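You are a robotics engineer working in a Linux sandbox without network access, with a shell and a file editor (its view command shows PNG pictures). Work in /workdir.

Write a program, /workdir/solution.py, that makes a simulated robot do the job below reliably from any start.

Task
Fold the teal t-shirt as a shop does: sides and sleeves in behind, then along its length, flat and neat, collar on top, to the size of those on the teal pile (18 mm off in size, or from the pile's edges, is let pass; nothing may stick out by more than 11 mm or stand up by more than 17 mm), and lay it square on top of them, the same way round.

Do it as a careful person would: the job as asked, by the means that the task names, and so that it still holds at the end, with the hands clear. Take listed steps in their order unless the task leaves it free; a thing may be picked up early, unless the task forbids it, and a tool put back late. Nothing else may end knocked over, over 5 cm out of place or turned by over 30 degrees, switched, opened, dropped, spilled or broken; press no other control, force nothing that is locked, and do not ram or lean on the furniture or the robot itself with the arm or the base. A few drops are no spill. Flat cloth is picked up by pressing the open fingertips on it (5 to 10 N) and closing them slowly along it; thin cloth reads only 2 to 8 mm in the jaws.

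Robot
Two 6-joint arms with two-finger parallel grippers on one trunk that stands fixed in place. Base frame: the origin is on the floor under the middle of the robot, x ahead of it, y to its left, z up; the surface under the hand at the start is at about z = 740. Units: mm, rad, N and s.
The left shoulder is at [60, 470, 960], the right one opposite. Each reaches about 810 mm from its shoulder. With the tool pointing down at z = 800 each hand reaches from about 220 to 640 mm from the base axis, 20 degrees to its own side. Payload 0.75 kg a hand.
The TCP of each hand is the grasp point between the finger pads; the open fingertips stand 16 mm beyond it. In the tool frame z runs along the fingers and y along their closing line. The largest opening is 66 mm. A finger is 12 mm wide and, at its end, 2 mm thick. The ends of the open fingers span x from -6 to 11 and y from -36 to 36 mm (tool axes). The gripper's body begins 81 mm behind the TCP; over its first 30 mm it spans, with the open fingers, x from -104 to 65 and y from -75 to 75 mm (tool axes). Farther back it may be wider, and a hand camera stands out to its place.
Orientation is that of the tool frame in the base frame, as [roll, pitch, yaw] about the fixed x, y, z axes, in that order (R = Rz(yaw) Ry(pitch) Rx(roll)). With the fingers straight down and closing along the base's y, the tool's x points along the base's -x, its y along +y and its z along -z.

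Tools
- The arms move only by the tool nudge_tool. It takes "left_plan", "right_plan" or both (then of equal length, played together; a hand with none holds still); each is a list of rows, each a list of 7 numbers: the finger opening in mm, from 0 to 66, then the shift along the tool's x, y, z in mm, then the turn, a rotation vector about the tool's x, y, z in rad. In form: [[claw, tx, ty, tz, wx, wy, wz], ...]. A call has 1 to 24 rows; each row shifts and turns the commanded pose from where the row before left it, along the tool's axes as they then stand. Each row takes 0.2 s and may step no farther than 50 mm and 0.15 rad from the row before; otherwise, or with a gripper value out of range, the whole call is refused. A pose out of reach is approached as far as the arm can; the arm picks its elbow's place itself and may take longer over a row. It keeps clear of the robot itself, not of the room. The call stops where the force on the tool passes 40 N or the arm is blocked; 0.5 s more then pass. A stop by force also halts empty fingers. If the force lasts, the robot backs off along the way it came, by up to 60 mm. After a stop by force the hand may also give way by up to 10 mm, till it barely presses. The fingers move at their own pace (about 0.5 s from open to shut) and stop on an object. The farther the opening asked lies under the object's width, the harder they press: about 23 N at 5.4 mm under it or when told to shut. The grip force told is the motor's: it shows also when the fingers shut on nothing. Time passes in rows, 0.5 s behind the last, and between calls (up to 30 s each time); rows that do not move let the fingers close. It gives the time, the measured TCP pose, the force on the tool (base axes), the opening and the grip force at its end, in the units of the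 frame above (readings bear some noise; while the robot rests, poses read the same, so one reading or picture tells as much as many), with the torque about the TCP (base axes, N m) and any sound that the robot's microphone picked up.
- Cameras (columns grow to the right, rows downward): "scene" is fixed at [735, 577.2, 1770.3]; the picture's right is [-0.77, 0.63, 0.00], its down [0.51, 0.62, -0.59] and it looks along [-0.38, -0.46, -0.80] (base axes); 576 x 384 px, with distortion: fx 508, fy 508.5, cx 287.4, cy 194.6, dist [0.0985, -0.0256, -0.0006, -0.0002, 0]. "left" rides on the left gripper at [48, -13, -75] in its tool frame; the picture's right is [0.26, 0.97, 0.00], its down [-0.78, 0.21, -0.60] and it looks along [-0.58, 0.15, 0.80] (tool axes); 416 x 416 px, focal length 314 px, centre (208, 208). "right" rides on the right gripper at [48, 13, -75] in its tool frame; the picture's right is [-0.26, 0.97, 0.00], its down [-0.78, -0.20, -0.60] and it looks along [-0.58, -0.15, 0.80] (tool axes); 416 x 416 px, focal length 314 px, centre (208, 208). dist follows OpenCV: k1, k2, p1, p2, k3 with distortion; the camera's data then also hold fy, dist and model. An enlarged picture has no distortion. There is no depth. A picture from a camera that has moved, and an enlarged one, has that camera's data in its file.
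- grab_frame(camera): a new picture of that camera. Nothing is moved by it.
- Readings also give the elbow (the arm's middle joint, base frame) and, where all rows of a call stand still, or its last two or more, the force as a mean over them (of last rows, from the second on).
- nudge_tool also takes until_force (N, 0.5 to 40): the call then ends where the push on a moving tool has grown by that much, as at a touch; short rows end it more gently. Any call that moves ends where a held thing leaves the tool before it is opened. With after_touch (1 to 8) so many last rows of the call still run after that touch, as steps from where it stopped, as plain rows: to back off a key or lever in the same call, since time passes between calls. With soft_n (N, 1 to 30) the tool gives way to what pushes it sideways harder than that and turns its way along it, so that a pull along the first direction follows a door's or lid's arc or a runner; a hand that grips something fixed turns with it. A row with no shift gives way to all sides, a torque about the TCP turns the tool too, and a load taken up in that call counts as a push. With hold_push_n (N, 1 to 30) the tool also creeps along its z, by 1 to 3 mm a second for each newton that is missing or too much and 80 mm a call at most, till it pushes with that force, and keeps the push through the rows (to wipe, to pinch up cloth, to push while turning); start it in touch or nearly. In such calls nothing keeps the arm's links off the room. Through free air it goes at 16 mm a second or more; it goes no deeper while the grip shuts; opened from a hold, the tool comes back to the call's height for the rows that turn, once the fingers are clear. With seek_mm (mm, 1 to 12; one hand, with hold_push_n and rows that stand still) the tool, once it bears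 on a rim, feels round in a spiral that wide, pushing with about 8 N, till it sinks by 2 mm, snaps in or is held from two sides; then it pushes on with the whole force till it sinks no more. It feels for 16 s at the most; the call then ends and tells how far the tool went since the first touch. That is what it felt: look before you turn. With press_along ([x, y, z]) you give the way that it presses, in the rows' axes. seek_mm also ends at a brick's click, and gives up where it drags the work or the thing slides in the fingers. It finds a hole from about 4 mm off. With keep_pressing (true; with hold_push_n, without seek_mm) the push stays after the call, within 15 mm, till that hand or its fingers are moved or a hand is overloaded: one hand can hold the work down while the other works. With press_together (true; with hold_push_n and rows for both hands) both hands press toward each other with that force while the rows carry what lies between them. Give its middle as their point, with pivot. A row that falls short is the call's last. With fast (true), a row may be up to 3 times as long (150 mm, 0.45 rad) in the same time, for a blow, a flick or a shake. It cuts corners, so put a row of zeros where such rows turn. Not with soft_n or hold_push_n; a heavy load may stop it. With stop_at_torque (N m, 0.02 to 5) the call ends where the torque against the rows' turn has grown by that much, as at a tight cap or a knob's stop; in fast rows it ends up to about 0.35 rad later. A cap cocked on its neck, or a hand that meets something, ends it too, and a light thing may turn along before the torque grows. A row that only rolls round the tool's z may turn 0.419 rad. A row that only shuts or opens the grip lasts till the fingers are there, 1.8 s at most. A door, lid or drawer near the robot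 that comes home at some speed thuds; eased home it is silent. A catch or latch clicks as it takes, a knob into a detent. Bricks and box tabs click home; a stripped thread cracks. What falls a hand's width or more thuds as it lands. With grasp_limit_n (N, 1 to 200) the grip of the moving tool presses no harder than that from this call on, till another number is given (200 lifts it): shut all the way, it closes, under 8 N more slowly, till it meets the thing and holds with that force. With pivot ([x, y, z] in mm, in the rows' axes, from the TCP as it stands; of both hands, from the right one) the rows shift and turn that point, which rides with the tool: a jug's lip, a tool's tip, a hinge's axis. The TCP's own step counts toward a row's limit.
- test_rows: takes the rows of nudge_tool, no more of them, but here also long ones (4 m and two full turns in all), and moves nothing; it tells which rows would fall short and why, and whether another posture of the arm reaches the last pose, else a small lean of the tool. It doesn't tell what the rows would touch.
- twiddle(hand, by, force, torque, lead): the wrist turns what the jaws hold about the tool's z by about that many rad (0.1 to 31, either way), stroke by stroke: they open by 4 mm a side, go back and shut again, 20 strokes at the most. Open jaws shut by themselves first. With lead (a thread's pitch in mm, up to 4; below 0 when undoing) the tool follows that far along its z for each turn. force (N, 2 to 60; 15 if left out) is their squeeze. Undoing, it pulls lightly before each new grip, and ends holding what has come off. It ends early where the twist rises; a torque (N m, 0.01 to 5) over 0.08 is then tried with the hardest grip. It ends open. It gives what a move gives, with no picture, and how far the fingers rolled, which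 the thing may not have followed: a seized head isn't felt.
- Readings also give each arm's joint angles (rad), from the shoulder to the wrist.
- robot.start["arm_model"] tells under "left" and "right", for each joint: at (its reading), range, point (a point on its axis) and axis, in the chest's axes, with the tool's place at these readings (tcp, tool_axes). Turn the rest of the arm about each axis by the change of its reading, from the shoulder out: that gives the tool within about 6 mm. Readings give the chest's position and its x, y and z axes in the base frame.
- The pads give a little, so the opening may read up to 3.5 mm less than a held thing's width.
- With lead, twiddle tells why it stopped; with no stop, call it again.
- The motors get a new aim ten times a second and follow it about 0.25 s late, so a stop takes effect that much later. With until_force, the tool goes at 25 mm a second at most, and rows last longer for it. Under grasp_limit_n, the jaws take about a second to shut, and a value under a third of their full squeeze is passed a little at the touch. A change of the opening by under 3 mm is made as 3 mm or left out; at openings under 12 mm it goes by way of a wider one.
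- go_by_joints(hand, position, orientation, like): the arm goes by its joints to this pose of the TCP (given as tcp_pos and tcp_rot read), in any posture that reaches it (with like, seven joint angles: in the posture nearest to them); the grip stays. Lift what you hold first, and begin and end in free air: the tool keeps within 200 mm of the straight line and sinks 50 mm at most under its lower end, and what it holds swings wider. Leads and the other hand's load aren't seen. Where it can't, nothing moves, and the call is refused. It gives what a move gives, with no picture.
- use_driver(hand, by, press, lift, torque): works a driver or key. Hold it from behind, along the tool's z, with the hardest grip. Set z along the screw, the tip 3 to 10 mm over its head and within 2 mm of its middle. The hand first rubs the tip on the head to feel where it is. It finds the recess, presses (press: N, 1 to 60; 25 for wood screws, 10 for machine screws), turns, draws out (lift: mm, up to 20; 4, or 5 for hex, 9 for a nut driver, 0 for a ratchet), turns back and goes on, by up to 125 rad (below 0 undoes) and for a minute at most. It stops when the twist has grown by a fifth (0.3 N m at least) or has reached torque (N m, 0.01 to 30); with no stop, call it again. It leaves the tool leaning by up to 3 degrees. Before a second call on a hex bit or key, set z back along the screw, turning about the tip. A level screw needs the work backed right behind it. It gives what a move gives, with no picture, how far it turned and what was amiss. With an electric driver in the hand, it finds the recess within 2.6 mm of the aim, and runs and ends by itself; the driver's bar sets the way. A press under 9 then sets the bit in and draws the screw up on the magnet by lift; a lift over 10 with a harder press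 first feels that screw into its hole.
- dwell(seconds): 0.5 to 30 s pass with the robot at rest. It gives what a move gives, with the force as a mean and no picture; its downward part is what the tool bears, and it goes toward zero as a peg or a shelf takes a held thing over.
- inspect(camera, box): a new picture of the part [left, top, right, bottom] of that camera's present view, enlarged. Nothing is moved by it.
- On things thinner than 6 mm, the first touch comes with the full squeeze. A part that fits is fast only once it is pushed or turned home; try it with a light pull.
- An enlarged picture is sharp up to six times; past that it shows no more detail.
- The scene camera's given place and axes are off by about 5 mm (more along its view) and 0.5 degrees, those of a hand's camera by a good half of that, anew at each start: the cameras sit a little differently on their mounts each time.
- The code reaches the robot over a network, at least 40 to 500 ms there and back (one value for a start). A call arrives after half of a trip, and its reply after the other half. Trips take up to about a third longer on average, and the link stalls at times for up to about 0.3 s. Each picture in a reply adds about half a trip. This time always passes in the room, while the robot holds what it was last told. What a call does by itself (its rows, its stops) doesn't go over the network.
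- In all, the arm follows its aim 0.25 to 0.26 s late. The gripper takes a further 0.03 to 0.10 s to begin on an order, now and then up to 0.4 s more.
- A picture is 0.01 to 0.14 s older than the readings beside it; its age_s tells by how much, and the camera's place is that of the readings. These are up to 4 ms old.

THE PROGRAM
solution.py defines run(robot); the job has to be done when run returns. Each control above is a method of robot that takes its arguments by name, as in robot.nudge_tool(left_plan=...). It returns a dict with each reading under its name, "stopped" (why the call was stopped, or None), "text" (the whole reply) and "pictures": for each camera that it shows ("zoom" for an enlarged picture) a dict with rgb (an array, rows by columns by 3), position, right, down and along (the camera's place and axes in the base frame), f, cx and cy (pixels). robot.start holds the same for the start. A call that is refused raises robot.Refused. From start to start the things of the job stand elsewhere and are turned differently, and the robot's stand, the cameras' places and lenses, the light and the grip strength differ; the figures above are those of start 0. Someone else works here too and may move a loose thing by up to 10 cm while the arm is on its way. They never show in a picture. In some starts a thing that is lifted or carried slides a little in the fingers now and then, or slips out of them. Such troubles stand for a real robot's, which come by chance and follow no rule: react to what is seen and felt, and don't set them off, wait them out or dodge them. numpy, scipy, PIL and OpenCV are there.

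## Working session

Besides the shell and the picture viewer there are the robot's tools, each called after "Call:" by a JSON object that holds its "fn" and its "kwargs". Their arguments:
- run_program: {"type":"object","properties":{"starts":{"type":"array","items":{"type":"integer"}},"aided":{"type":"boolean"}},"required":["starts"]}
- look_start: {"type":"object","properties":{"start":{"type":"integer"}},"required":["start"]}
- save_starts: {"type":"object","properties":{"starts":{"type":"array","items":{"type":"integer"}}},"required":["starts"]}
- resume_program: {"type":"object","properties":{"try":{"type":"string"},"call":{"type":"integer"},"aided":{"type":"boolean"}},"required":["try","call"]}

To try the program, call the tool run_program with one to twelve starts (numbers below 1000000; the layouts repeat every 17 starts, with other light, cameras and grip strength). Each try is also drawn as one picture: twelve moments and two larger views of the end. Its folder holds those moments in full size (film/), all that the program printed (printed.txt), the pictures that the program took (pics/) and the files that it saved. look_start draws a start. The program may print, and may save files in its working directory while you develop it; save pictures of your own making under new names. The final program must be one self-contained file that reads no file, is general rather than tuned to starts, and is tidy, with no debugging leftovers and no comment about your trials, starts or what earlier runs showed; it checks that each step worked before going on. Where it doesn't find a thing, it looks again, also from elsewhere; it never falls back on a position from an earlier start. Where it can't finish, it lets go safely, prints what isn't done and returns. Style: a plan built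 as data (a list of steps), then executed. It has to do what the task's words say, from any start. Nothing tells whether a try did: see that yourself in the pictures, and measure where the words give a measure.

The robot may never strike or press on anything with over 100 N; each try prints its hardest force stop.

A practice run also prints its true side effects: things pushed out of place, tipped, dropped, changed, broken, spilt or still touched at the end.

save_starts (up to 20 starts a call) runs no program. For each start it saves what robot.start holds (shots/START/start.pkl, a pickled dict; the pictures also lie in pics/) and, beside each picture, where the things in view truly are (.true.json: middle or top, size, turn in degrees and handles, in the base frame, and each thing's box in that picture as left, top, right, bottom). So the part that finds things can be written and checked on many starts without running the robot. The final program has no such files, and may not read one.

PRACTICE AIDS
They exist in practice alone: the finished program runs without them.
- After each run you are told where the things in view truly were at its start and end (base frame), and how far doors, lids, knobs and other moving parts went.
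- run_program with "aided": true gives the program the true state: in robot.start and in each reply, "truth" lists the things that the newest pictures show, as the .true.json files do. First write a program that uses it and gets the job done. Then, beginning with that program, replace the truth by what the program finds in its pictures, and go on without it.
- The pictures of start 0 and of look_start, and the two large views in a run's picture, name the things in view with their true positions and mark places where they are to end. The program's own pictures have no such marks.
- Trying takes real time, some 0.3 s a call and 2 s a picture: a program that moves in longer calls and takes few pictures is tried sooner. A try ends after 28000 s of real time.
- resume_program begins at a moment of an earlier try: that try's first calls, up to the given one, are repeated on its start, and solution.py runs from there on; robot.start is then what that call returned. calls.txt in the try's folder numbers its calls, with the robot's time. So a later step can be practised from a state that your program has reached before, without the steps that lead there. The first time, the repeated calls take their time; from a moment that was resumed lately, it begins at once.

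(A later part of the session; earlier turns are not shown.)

View /tmp/b.png

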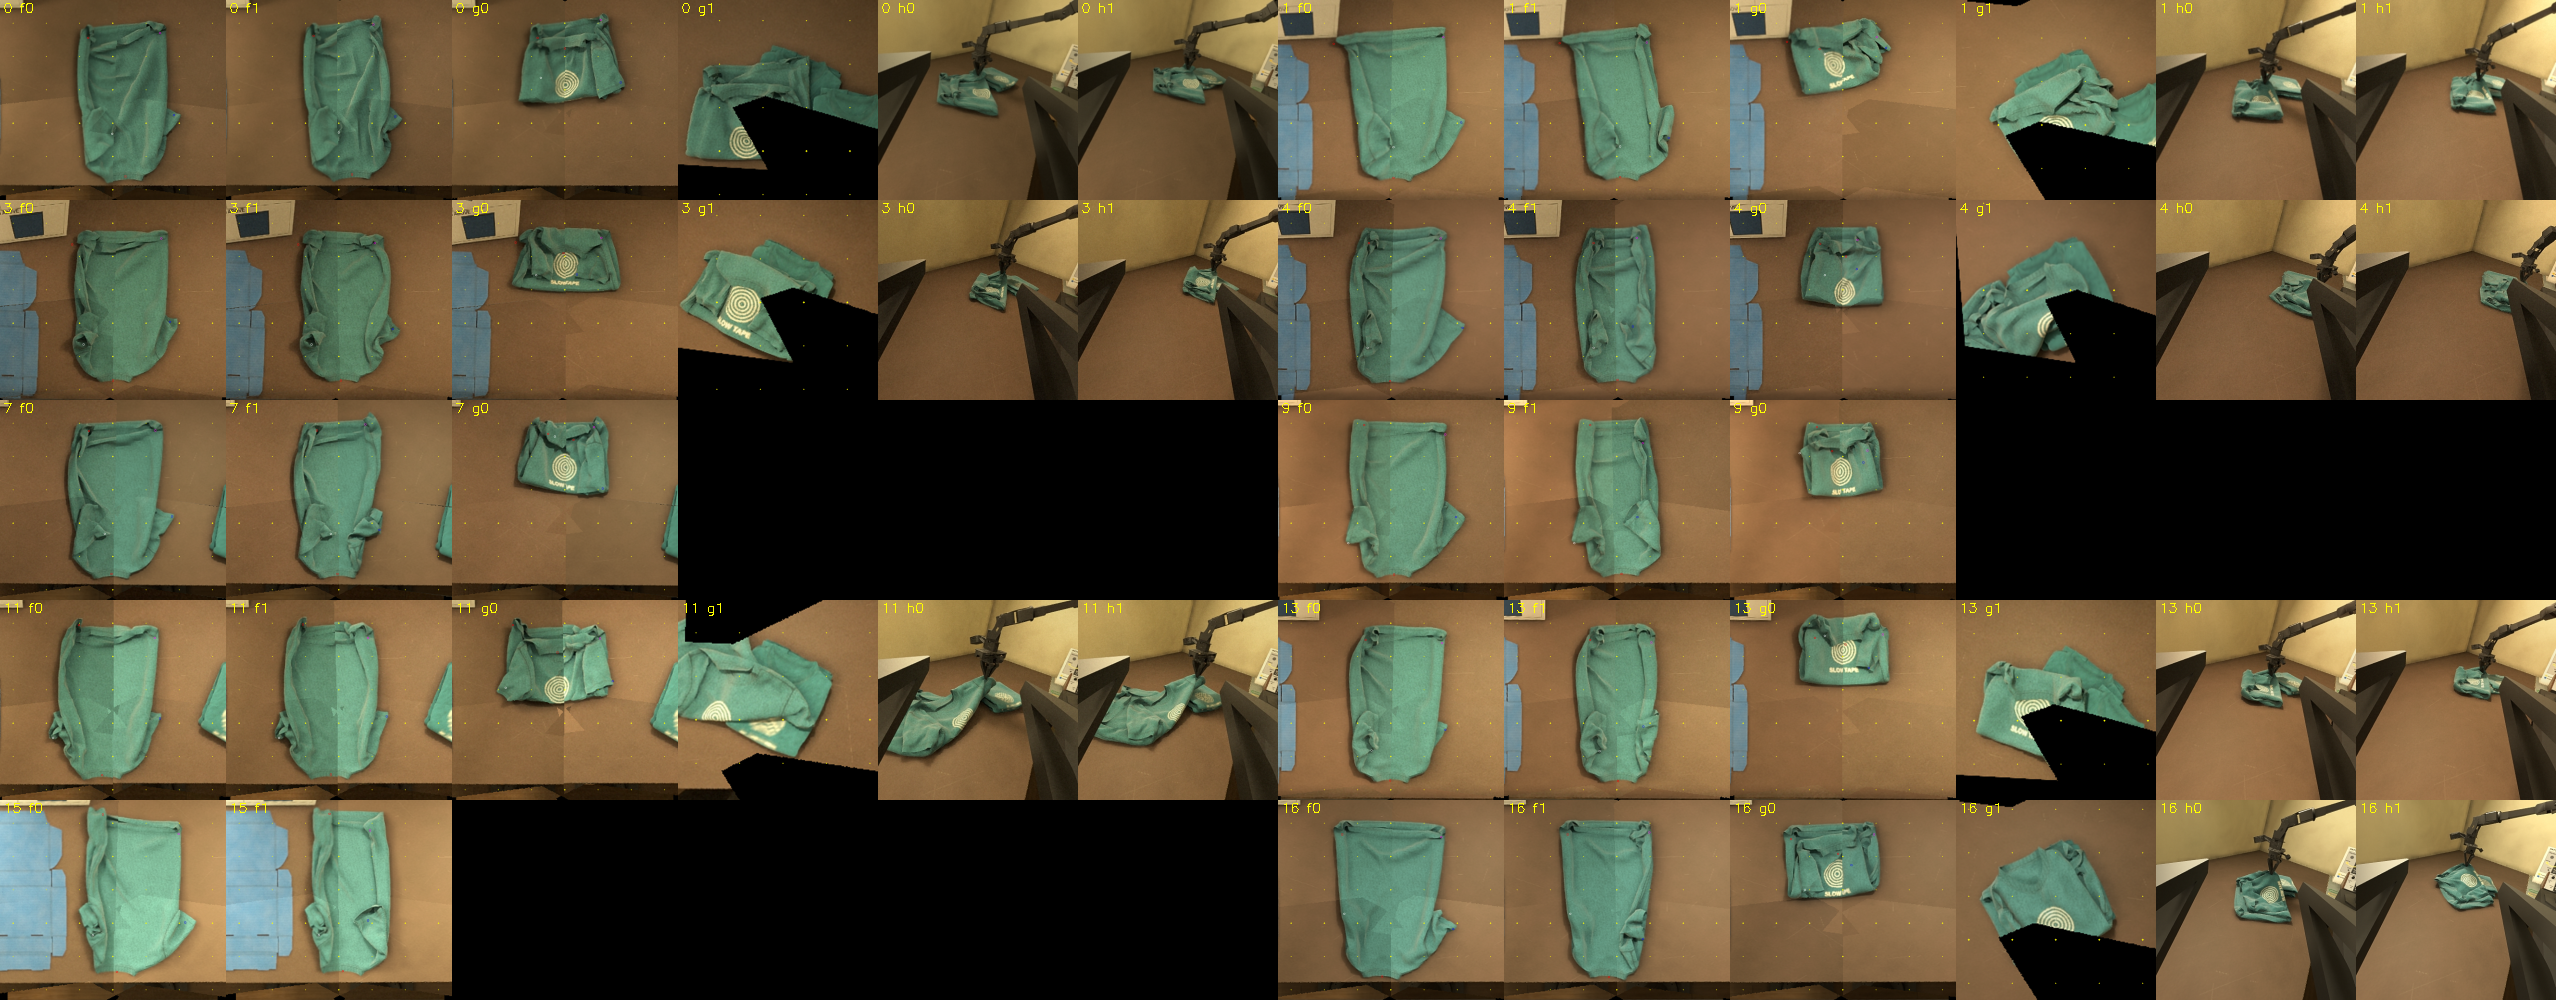

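View /tmp/a.png

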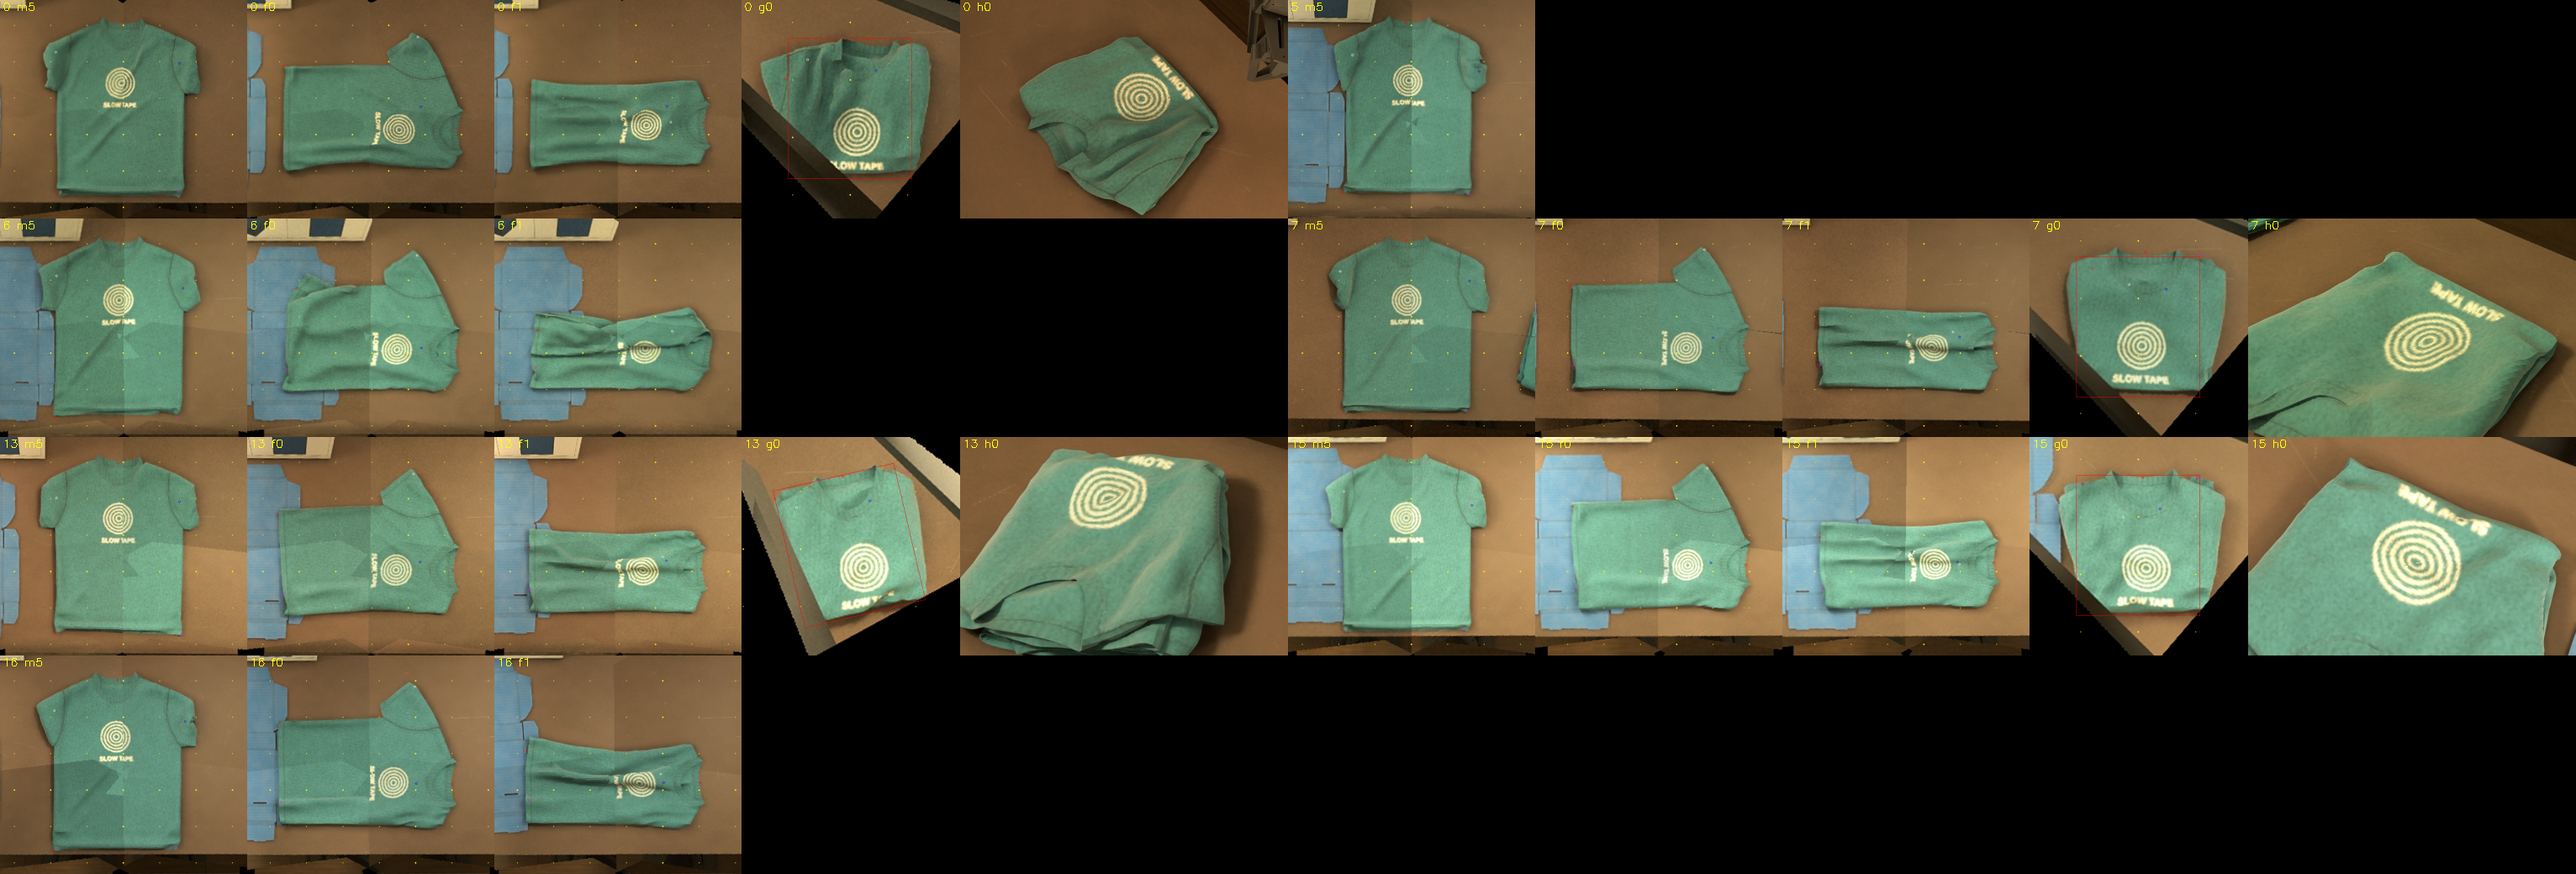

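```bash
cd /workdir; python3 - <<'E'
import cv2,numpy as np
def im(p,H=330):
    a=cv2.imread(f'runs/{p}.png'); a=cv2.resize(a,(a.shape[1]*H//a.shape[0],H),interpolation=cv2.INTER_AREA); cv2.putText(a,p,(3,14),0,.5,(0,255,255)); return a
rows=[[im('016_start0/k0'),im('016_start0/k1'),im('016_start0/film/'+sorted(__import__('os').listdir('runs/016_start0/film'))[-1][:-4])]]
for s in (6,13): rows.append([im(f'015_start{s}/{n}') for n in ('f1','k0','k1','g0','g1')])
rows=[np.hstack(r) for r in rows]; W=max(r.shape[1] for r in rows); cv2.imwrite('/tmp/a.png',np.vstack([np.pad(r,((0,0),(0,W-r.shape[1]),(0,0))) for r in rows]))
E
cat runs/016_start0/log.txt | cut -c1-330 | tail -22; ls runs/014_start7/film; for s in 0 7 13 15; do grep layout runs/014_start$s/log.txt; grep -A12 STRIP runs/014_start$s/log.txt | grep -v "PUSH\|SLAB\|PILE" | head -0;  grep -B1 "pinch miss" runs/014_start$s/log.txt | tail -5 | cut -c1-150; done
```

```text
  view 0 left
  view 1 right
 t 223.7   | l [ 470.  237. 1147.] [ 0.22 -0.87  1.17] err [-6. -4. -1.] F [-2.9, 0.0, -1.2] gap 65.5 | r [ 469. -138. 1147.] [ 0.22  0.88 -1.18] err [-7.  2. -1.] F [-2.6, -1.7, -1.7] gap 65.5
  view 2 left
  view 3 right
STRIP [429.8137743   50.18180467] [-1.31357100e-04  9.99999991e-01] [array([-1.90846372e-02,  1.08566732e+02]), array([ 1.90830808e-02, -1.08566903e+02])] -246.17497108528283 237.82088659636483
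[321.99972117  43.99267139] [536.00027706  44.02078188]
TAKE left [506.  44.] [1. 0.] 0
TAKE right [352.  44.] 0.00013135710027139516 0.3
 t 229.7   | l [491. 111. 936.] [ 0.21 -0.28 -1.7 ] err [-3.  1. -0.] F [-3.2, 2.3, -0.6] gap 59.5 | r [388. -18. 936.] [ 0.28  0.29 -0.4 ] err [-2. -0. -0.] F [-2.0, -2.9, -1.2] gap 59.5
 t 233.3   | l [502.  40. 774.] [ 0.2   0.   -3.14] err [-1. -4.  2.] F [0.4, -1.0, 0.7] gap 59.5 | r [351.  50. 778.] [ 0.31  0.01 -0.01] err [3. 6. 6.] F [1.2, 0.5, 0.8] gap 59.5
 t 240.7   | l [510.  39. 761.] [ 0.23 -0.01 -3.15] err [ 6. -9.  5.] F [-2.0, 1.1, 11.5] gap 8.1 | r [352.  50. 763.] [0.33 0.03 0.  ] err [ 8. 12. 11.] F [1.4, 1.9, 11.4] gap 6.8
   pinch miss [ 7.11 -5.06  5.76  0.03 -0.01 -0.  ]
   pinch miss [4.75 6.2  7.46 0.03 0.03 0.  ]
GAPS [8.1, 6.8]
PAIR [435.36945097  44.70411158] 156.8198899371094 -0.0757617386235121
 t 242.5   | l [511.  21. 829.] [ 0.27 -0.04 -3.14] err [  0.   1. -27.] F [5.3, -3.9, -0.3] gap 7.8 | r [347.  36. 837.] [0.33 0.01 0.  ] err [ -4.   5. -19.] F [2.4, 4.4, -1.4] gap 6.5
  TRUTH k0 [[511.0, 232.0, 742.0], [359.0, 228.0, 743.0], [476.0, -59.0, 741.0], [431.0, -68.0, 745.0]] [425.0, -157.0, 742.0] 842.0
 t 244.3   | l [513. -15. 910.] [ 0.42 -0.2  -3.14] err [  4.   3. -25.] F [1.8, -2.2, -0.2] gap 7.8 | r [340.   0. 913.] [0.32 0.01 0.03] err [-11.  10. -22.] F [-0.8, 6.9, -2.6] gap 6.5
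  TRUTH k1 [[514.0, 124.0, 742.0], [365.0, 127.0, 741.0], [424.0, 33.0, 741.0], [464.0, -4.0, 753.0]] [434.0, -123.0, 742.0] 917.0
 t 246.0 stopped in row 5 (left hand): the arm was blocked; the commanded pose is now the measured one  | l [519. -44. 989.] [ 0.58 -0.38 -3.14] err [ 12.  11. -25.] F [2.7, -3.5, 0.6] gap 7.3 | r [344. -40. 995.] [0.33 0.01 0.02] err [ -7.   9. -23.] F [1.2, -1.4, 0.6] gap 6.5
   TEXT time_s: 246.0 / left_tcp_pos: [527.2, -40.9, 991.3] / left_tcp_rot: [2.607, -0.478, 0.234] / left_ft_force: [2.7, -3.5, 0.6] / left_mean force: [-3.38, -0.38, 0.85] / left_wrist_torque: [0.12, 0.03, -0.01] / left_finger_gap: 7.3 / left_gripper_force: 11.5 / left_joint angles: [0.866, 0.867, 0.0, 0.583, -0.145, 1.002, -2.
00_0s.png
01_21s.png
02_40s.png
03_64s.png
04_90s.png
05_111s.png
06_136s.png
07_162s.png
08_194s.png
09_239s.png
10_270s.png
11_303s.png
layout 0 {'y0': 0, 'sleeves': 450, 'hw': 32.0, 'hd': 17, 'hemlow': 6, 'W': 216, 'sw': 30.0, 'end': 11, 'X': 295, 'Y': 50, 'low': 9, 'rel': ((0.35, 14), (0.0, 36), (0.35, 14)), 'chest': 240, 'lw': 34.0, 'inset': 28, 'peel': 150, 'pile': False, 'px': 390, 'py': -392, 'plow': 15}
 t 246.6   | l [509.  40. 761.] [ 0.22 -0.01 -3.14] err [ 6. -5.  5.] F [2.6, -1.9, 7.5] gap 4.2
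   pinch miss [ 4.47 -4.07  5.41  0.02 -0.01 -0.  ]
--
 t 257.6   | r [347.  50. 763.] [ 0.47  0.02 -0.01] err [4. 7. 7.] F [-0.1, -1.3, 8.2] gap 4.4
   pinch miss [ 3.92  6.32  8.95  0.02  0.02 -0.01]
layout 7 {'y0': 15, 'sleeves': 450, 'hw': 32.0, 'hd': 17, 'hemlow': 6, 'W': 216, 'sw': 38.0, 'end': 11, 'X': 295, 'Y': 50, 'low': 14, 'rel': ((0.35, 36), (0.35, 14), (0.35, 14)), 'chest': 240, 'lw': 46.0, 'inset': 28, 'peel': 150, 'pile': False, 'px': 390, 'py': -392, 'plow': 22}
 t 266.3   | l [490.  43. 761.] [ 0.12 -0.02 -3.17] err [16. -0.  8.] F [0.3, -1.2, 8.0] gap 8.7
   pinch miss [ 5.78  0.09  5.28  0.02 -0.01  0.01]
--
 t 277.8   | r [336.  54. 760.] [ 0.47 -0.   -0.05] err [14. -1.  6.] F [-0.7, -2.8, 10.0] gap 7.2
   pinch miss [ 8.55  5.46  5.77  0.02  0.02 -0.01]
layout 13 {'y0': 0, 'sleeves': 450, 'hw': 32.0, 'hd': 17, 'hemlow': -3, 'W': 216, 'sw': 38.0, 'end': 18, 'X': 295, 'Y': 105, 'low': 9, 'rel': ((0.0, 36), (0.35, 14), (0.0, 36)), 'chest': 240, 'lw': 34.0, 'inset': 28, 'peel': 150, 'pile': True, 'px': 390, 'py': -392, 'plow': 22}
 t 267.1   | l [478. 107. 759.] [ 0.02 -0.01 -3.13] err [14.  1.  8.] F [1.5, 0.2, 6.3] gap 2.8
   pinch miss [ 3.83 -1.18  3.36  0.02 -0.01  0.01]
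--
 t 278.2   | r [321. 110. 762.] [0.45 0.07 0.15] err [ 7. -0.  6.] F [0.0, -5.0, 8.0] gap 3.1
   pinch miss [ 5.49  3.56  8.04  0.01  0.   -0.  ]
layout 15 {'y0': -40, 'sleeves': 450, 'hw': 32.0, 'hd': 17, 'hemlow': 6, 'W': 216, 'sw': 38.0, 'end': 18, 'X': 295, 'Y': 50, 'low': 9, 'rel': ((0.35, 36), (0.0, 36), (0.35, 36)), 'chest': 240, 'lw': 46.0, 'inset': 16, 'peel': 0, 'pile': False, 'px': 390, 'py': -392, 'plow': 22}
 t 269.8   | l [509.  43. 761.] [ 0.22 -0.01 -3.11] err [18.  1.  8.] F [2.8, -1.5, 8.2] gap 7.0
   pinch miss [ 5.8  -1.21  5.59  0.02 -0.02  0.01]
--
 t 277.3   | r [322.  47. 761.] [0.47 0.02 0.01] err [14.  0.  5.] F [-1.0, -2.3, 9.9] gap 3.4
   pinch miss [ 7.07  6.05  6.94  0.02  0.01 -0.01]
```

View /tmp/a.png

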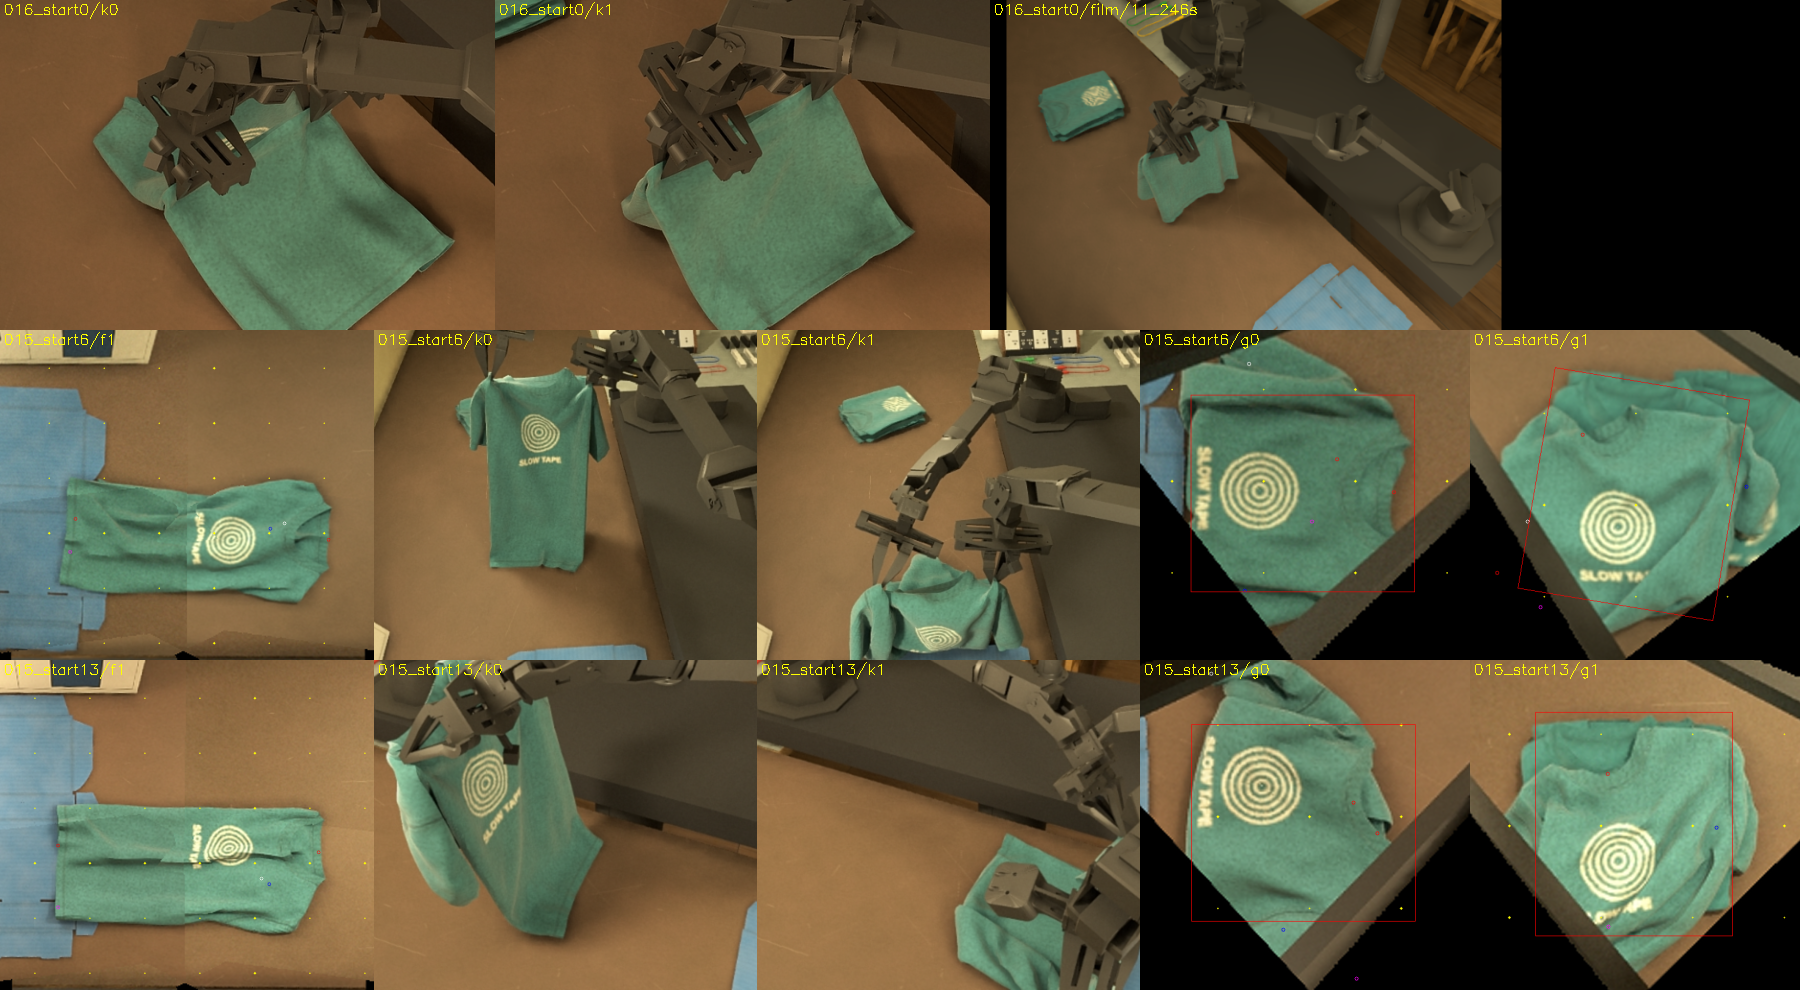

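```bash
cd /workdir; ls; ls d2 sim runs | head -120; wc -l d2/*.py; cat b.sh; cat g.py
```

```text
__pycache__
b.sh
d2
dev
g.py
gaps.py
ld.py
mk.sh
mock.py
mont.py
pics
r.py
runs
shots
sim
solution.py
start0
d2:
a_kin.py
b_arms.py
c_view.py
d_shape.py
dev.py
e10.py
e11.py
e12.py
e13.py
e5.py
e6.py
e7.py
e8.py
e9.py
f_help.py
g_pile.py
h_steps.py
x.py
z_resume.py

runs:
002_start4
003_start0
004_start0
005_start0
005_start1
005_start15
005_start4
005_start6
005_start7
006_start0
006_start11
006_start13
006_start2
006_start8
006_start9
007_start0
007_start11
007_start13
007_start9
008_start0
008_start11
008_start13
008_start2
008_start8
008_start9
009_start0
009_start13
009_start4
009_start7
009_start9
010_start0
011_start13
012_start0
012_start1
012_start11
012_start13
012_start15
012_start16
012_start2
012_start4
012_start5
012_start6
012_start7
012_start9
013_start0
013_start1
013_start11
013_start13
013_start15
013_start16
013_start3
013_start4
013_start5
013_start6
013_start7
013_start9
014_start0
014_start1
014_start11
014_start13
014_start15
014_start16
014_start3
014_start4
014_start5
014_start6
014_start7
014_start9
015_start0
015_start1
015_start11
015_start13
015_start15
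015_start16
015_start2
015_start4
015_start5
015_start6
015_start7
015_start9
016_start0
017_start0
017_start1
017_start13
017_start15
017_start16
017_start2
017_start3
017_start4
017_start6
017_start7
017_start8
017_start9
tw_start0
tw_start1
tw_start11
tw_start13
tw_start15
   161 d2/a_kin.py
   107 d2/b_arms.py
   195 d2/c_view.py
    18 d2/d_shape.py
    53 d2/dev.py
   127 d2/e10.py
   102 d2/e11.py
   141 d2/e12.py
   106 d2/e13.py
    43 d2/e5.py
    50 d2/e6.py
    31 d2/e7.py
   103 d2/e8.py
   123 d2/e9.py
    67 d2/f_help.py
    57 d2/g_pile.py
    77 d2/h_steps.py
    10 d2/x.py
     2 d2/z_resume.py
  1573 total
#!/bin/bash
cd /workdir; ./mk.sh d2/a_kin.py d2/c_view.py d2/b_arms.py d2/d_shape.py d2/dev.py d2/z_resume.py d2/f_help.py "$@"
import sys,cv2,numpy as np,os
run=sys.argv[1]; starts=sys.argv[2].split(','); names=sys.argv[3].split(','); H=int(sys.argv[4]) if len(sys.argv)>4 else 300
rows=[]
for s in starts:
    row=[]
    for n in names:
        im=cv2.imread(f'/workdir/runs/{run}_start{s}/{n}.png')
        if im is None: continue
        if im.shape[:2]==(420,760): im=im[70:390,90:500]
        im=cv2.resize(im,(im.shape[1]*H//im.shape[0],H),interpolation=cv2.INTER_AREA); cv2.putText(im,f'{s} {n}',(3,12),0,0.45,(0,255,255)); row.append(im)
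    if row: rows.append(np.hstack(row))
cols=int(sys.argv[5]) if len(sys.argv)>5 else 1
W=max(r.shape[1] for r in rows); rows=[np.pad(r,((0,0),(0,W-r.shape[1]),(0,0))) for r in rows]
while len(rows)%cols: rows.append(rows[0]*0)
cv2.imwrite('/tmp/a.png',np.vstack([np.hstack(rows[k:k+cols]) for k in range(0,len(rows),cols)]))
```

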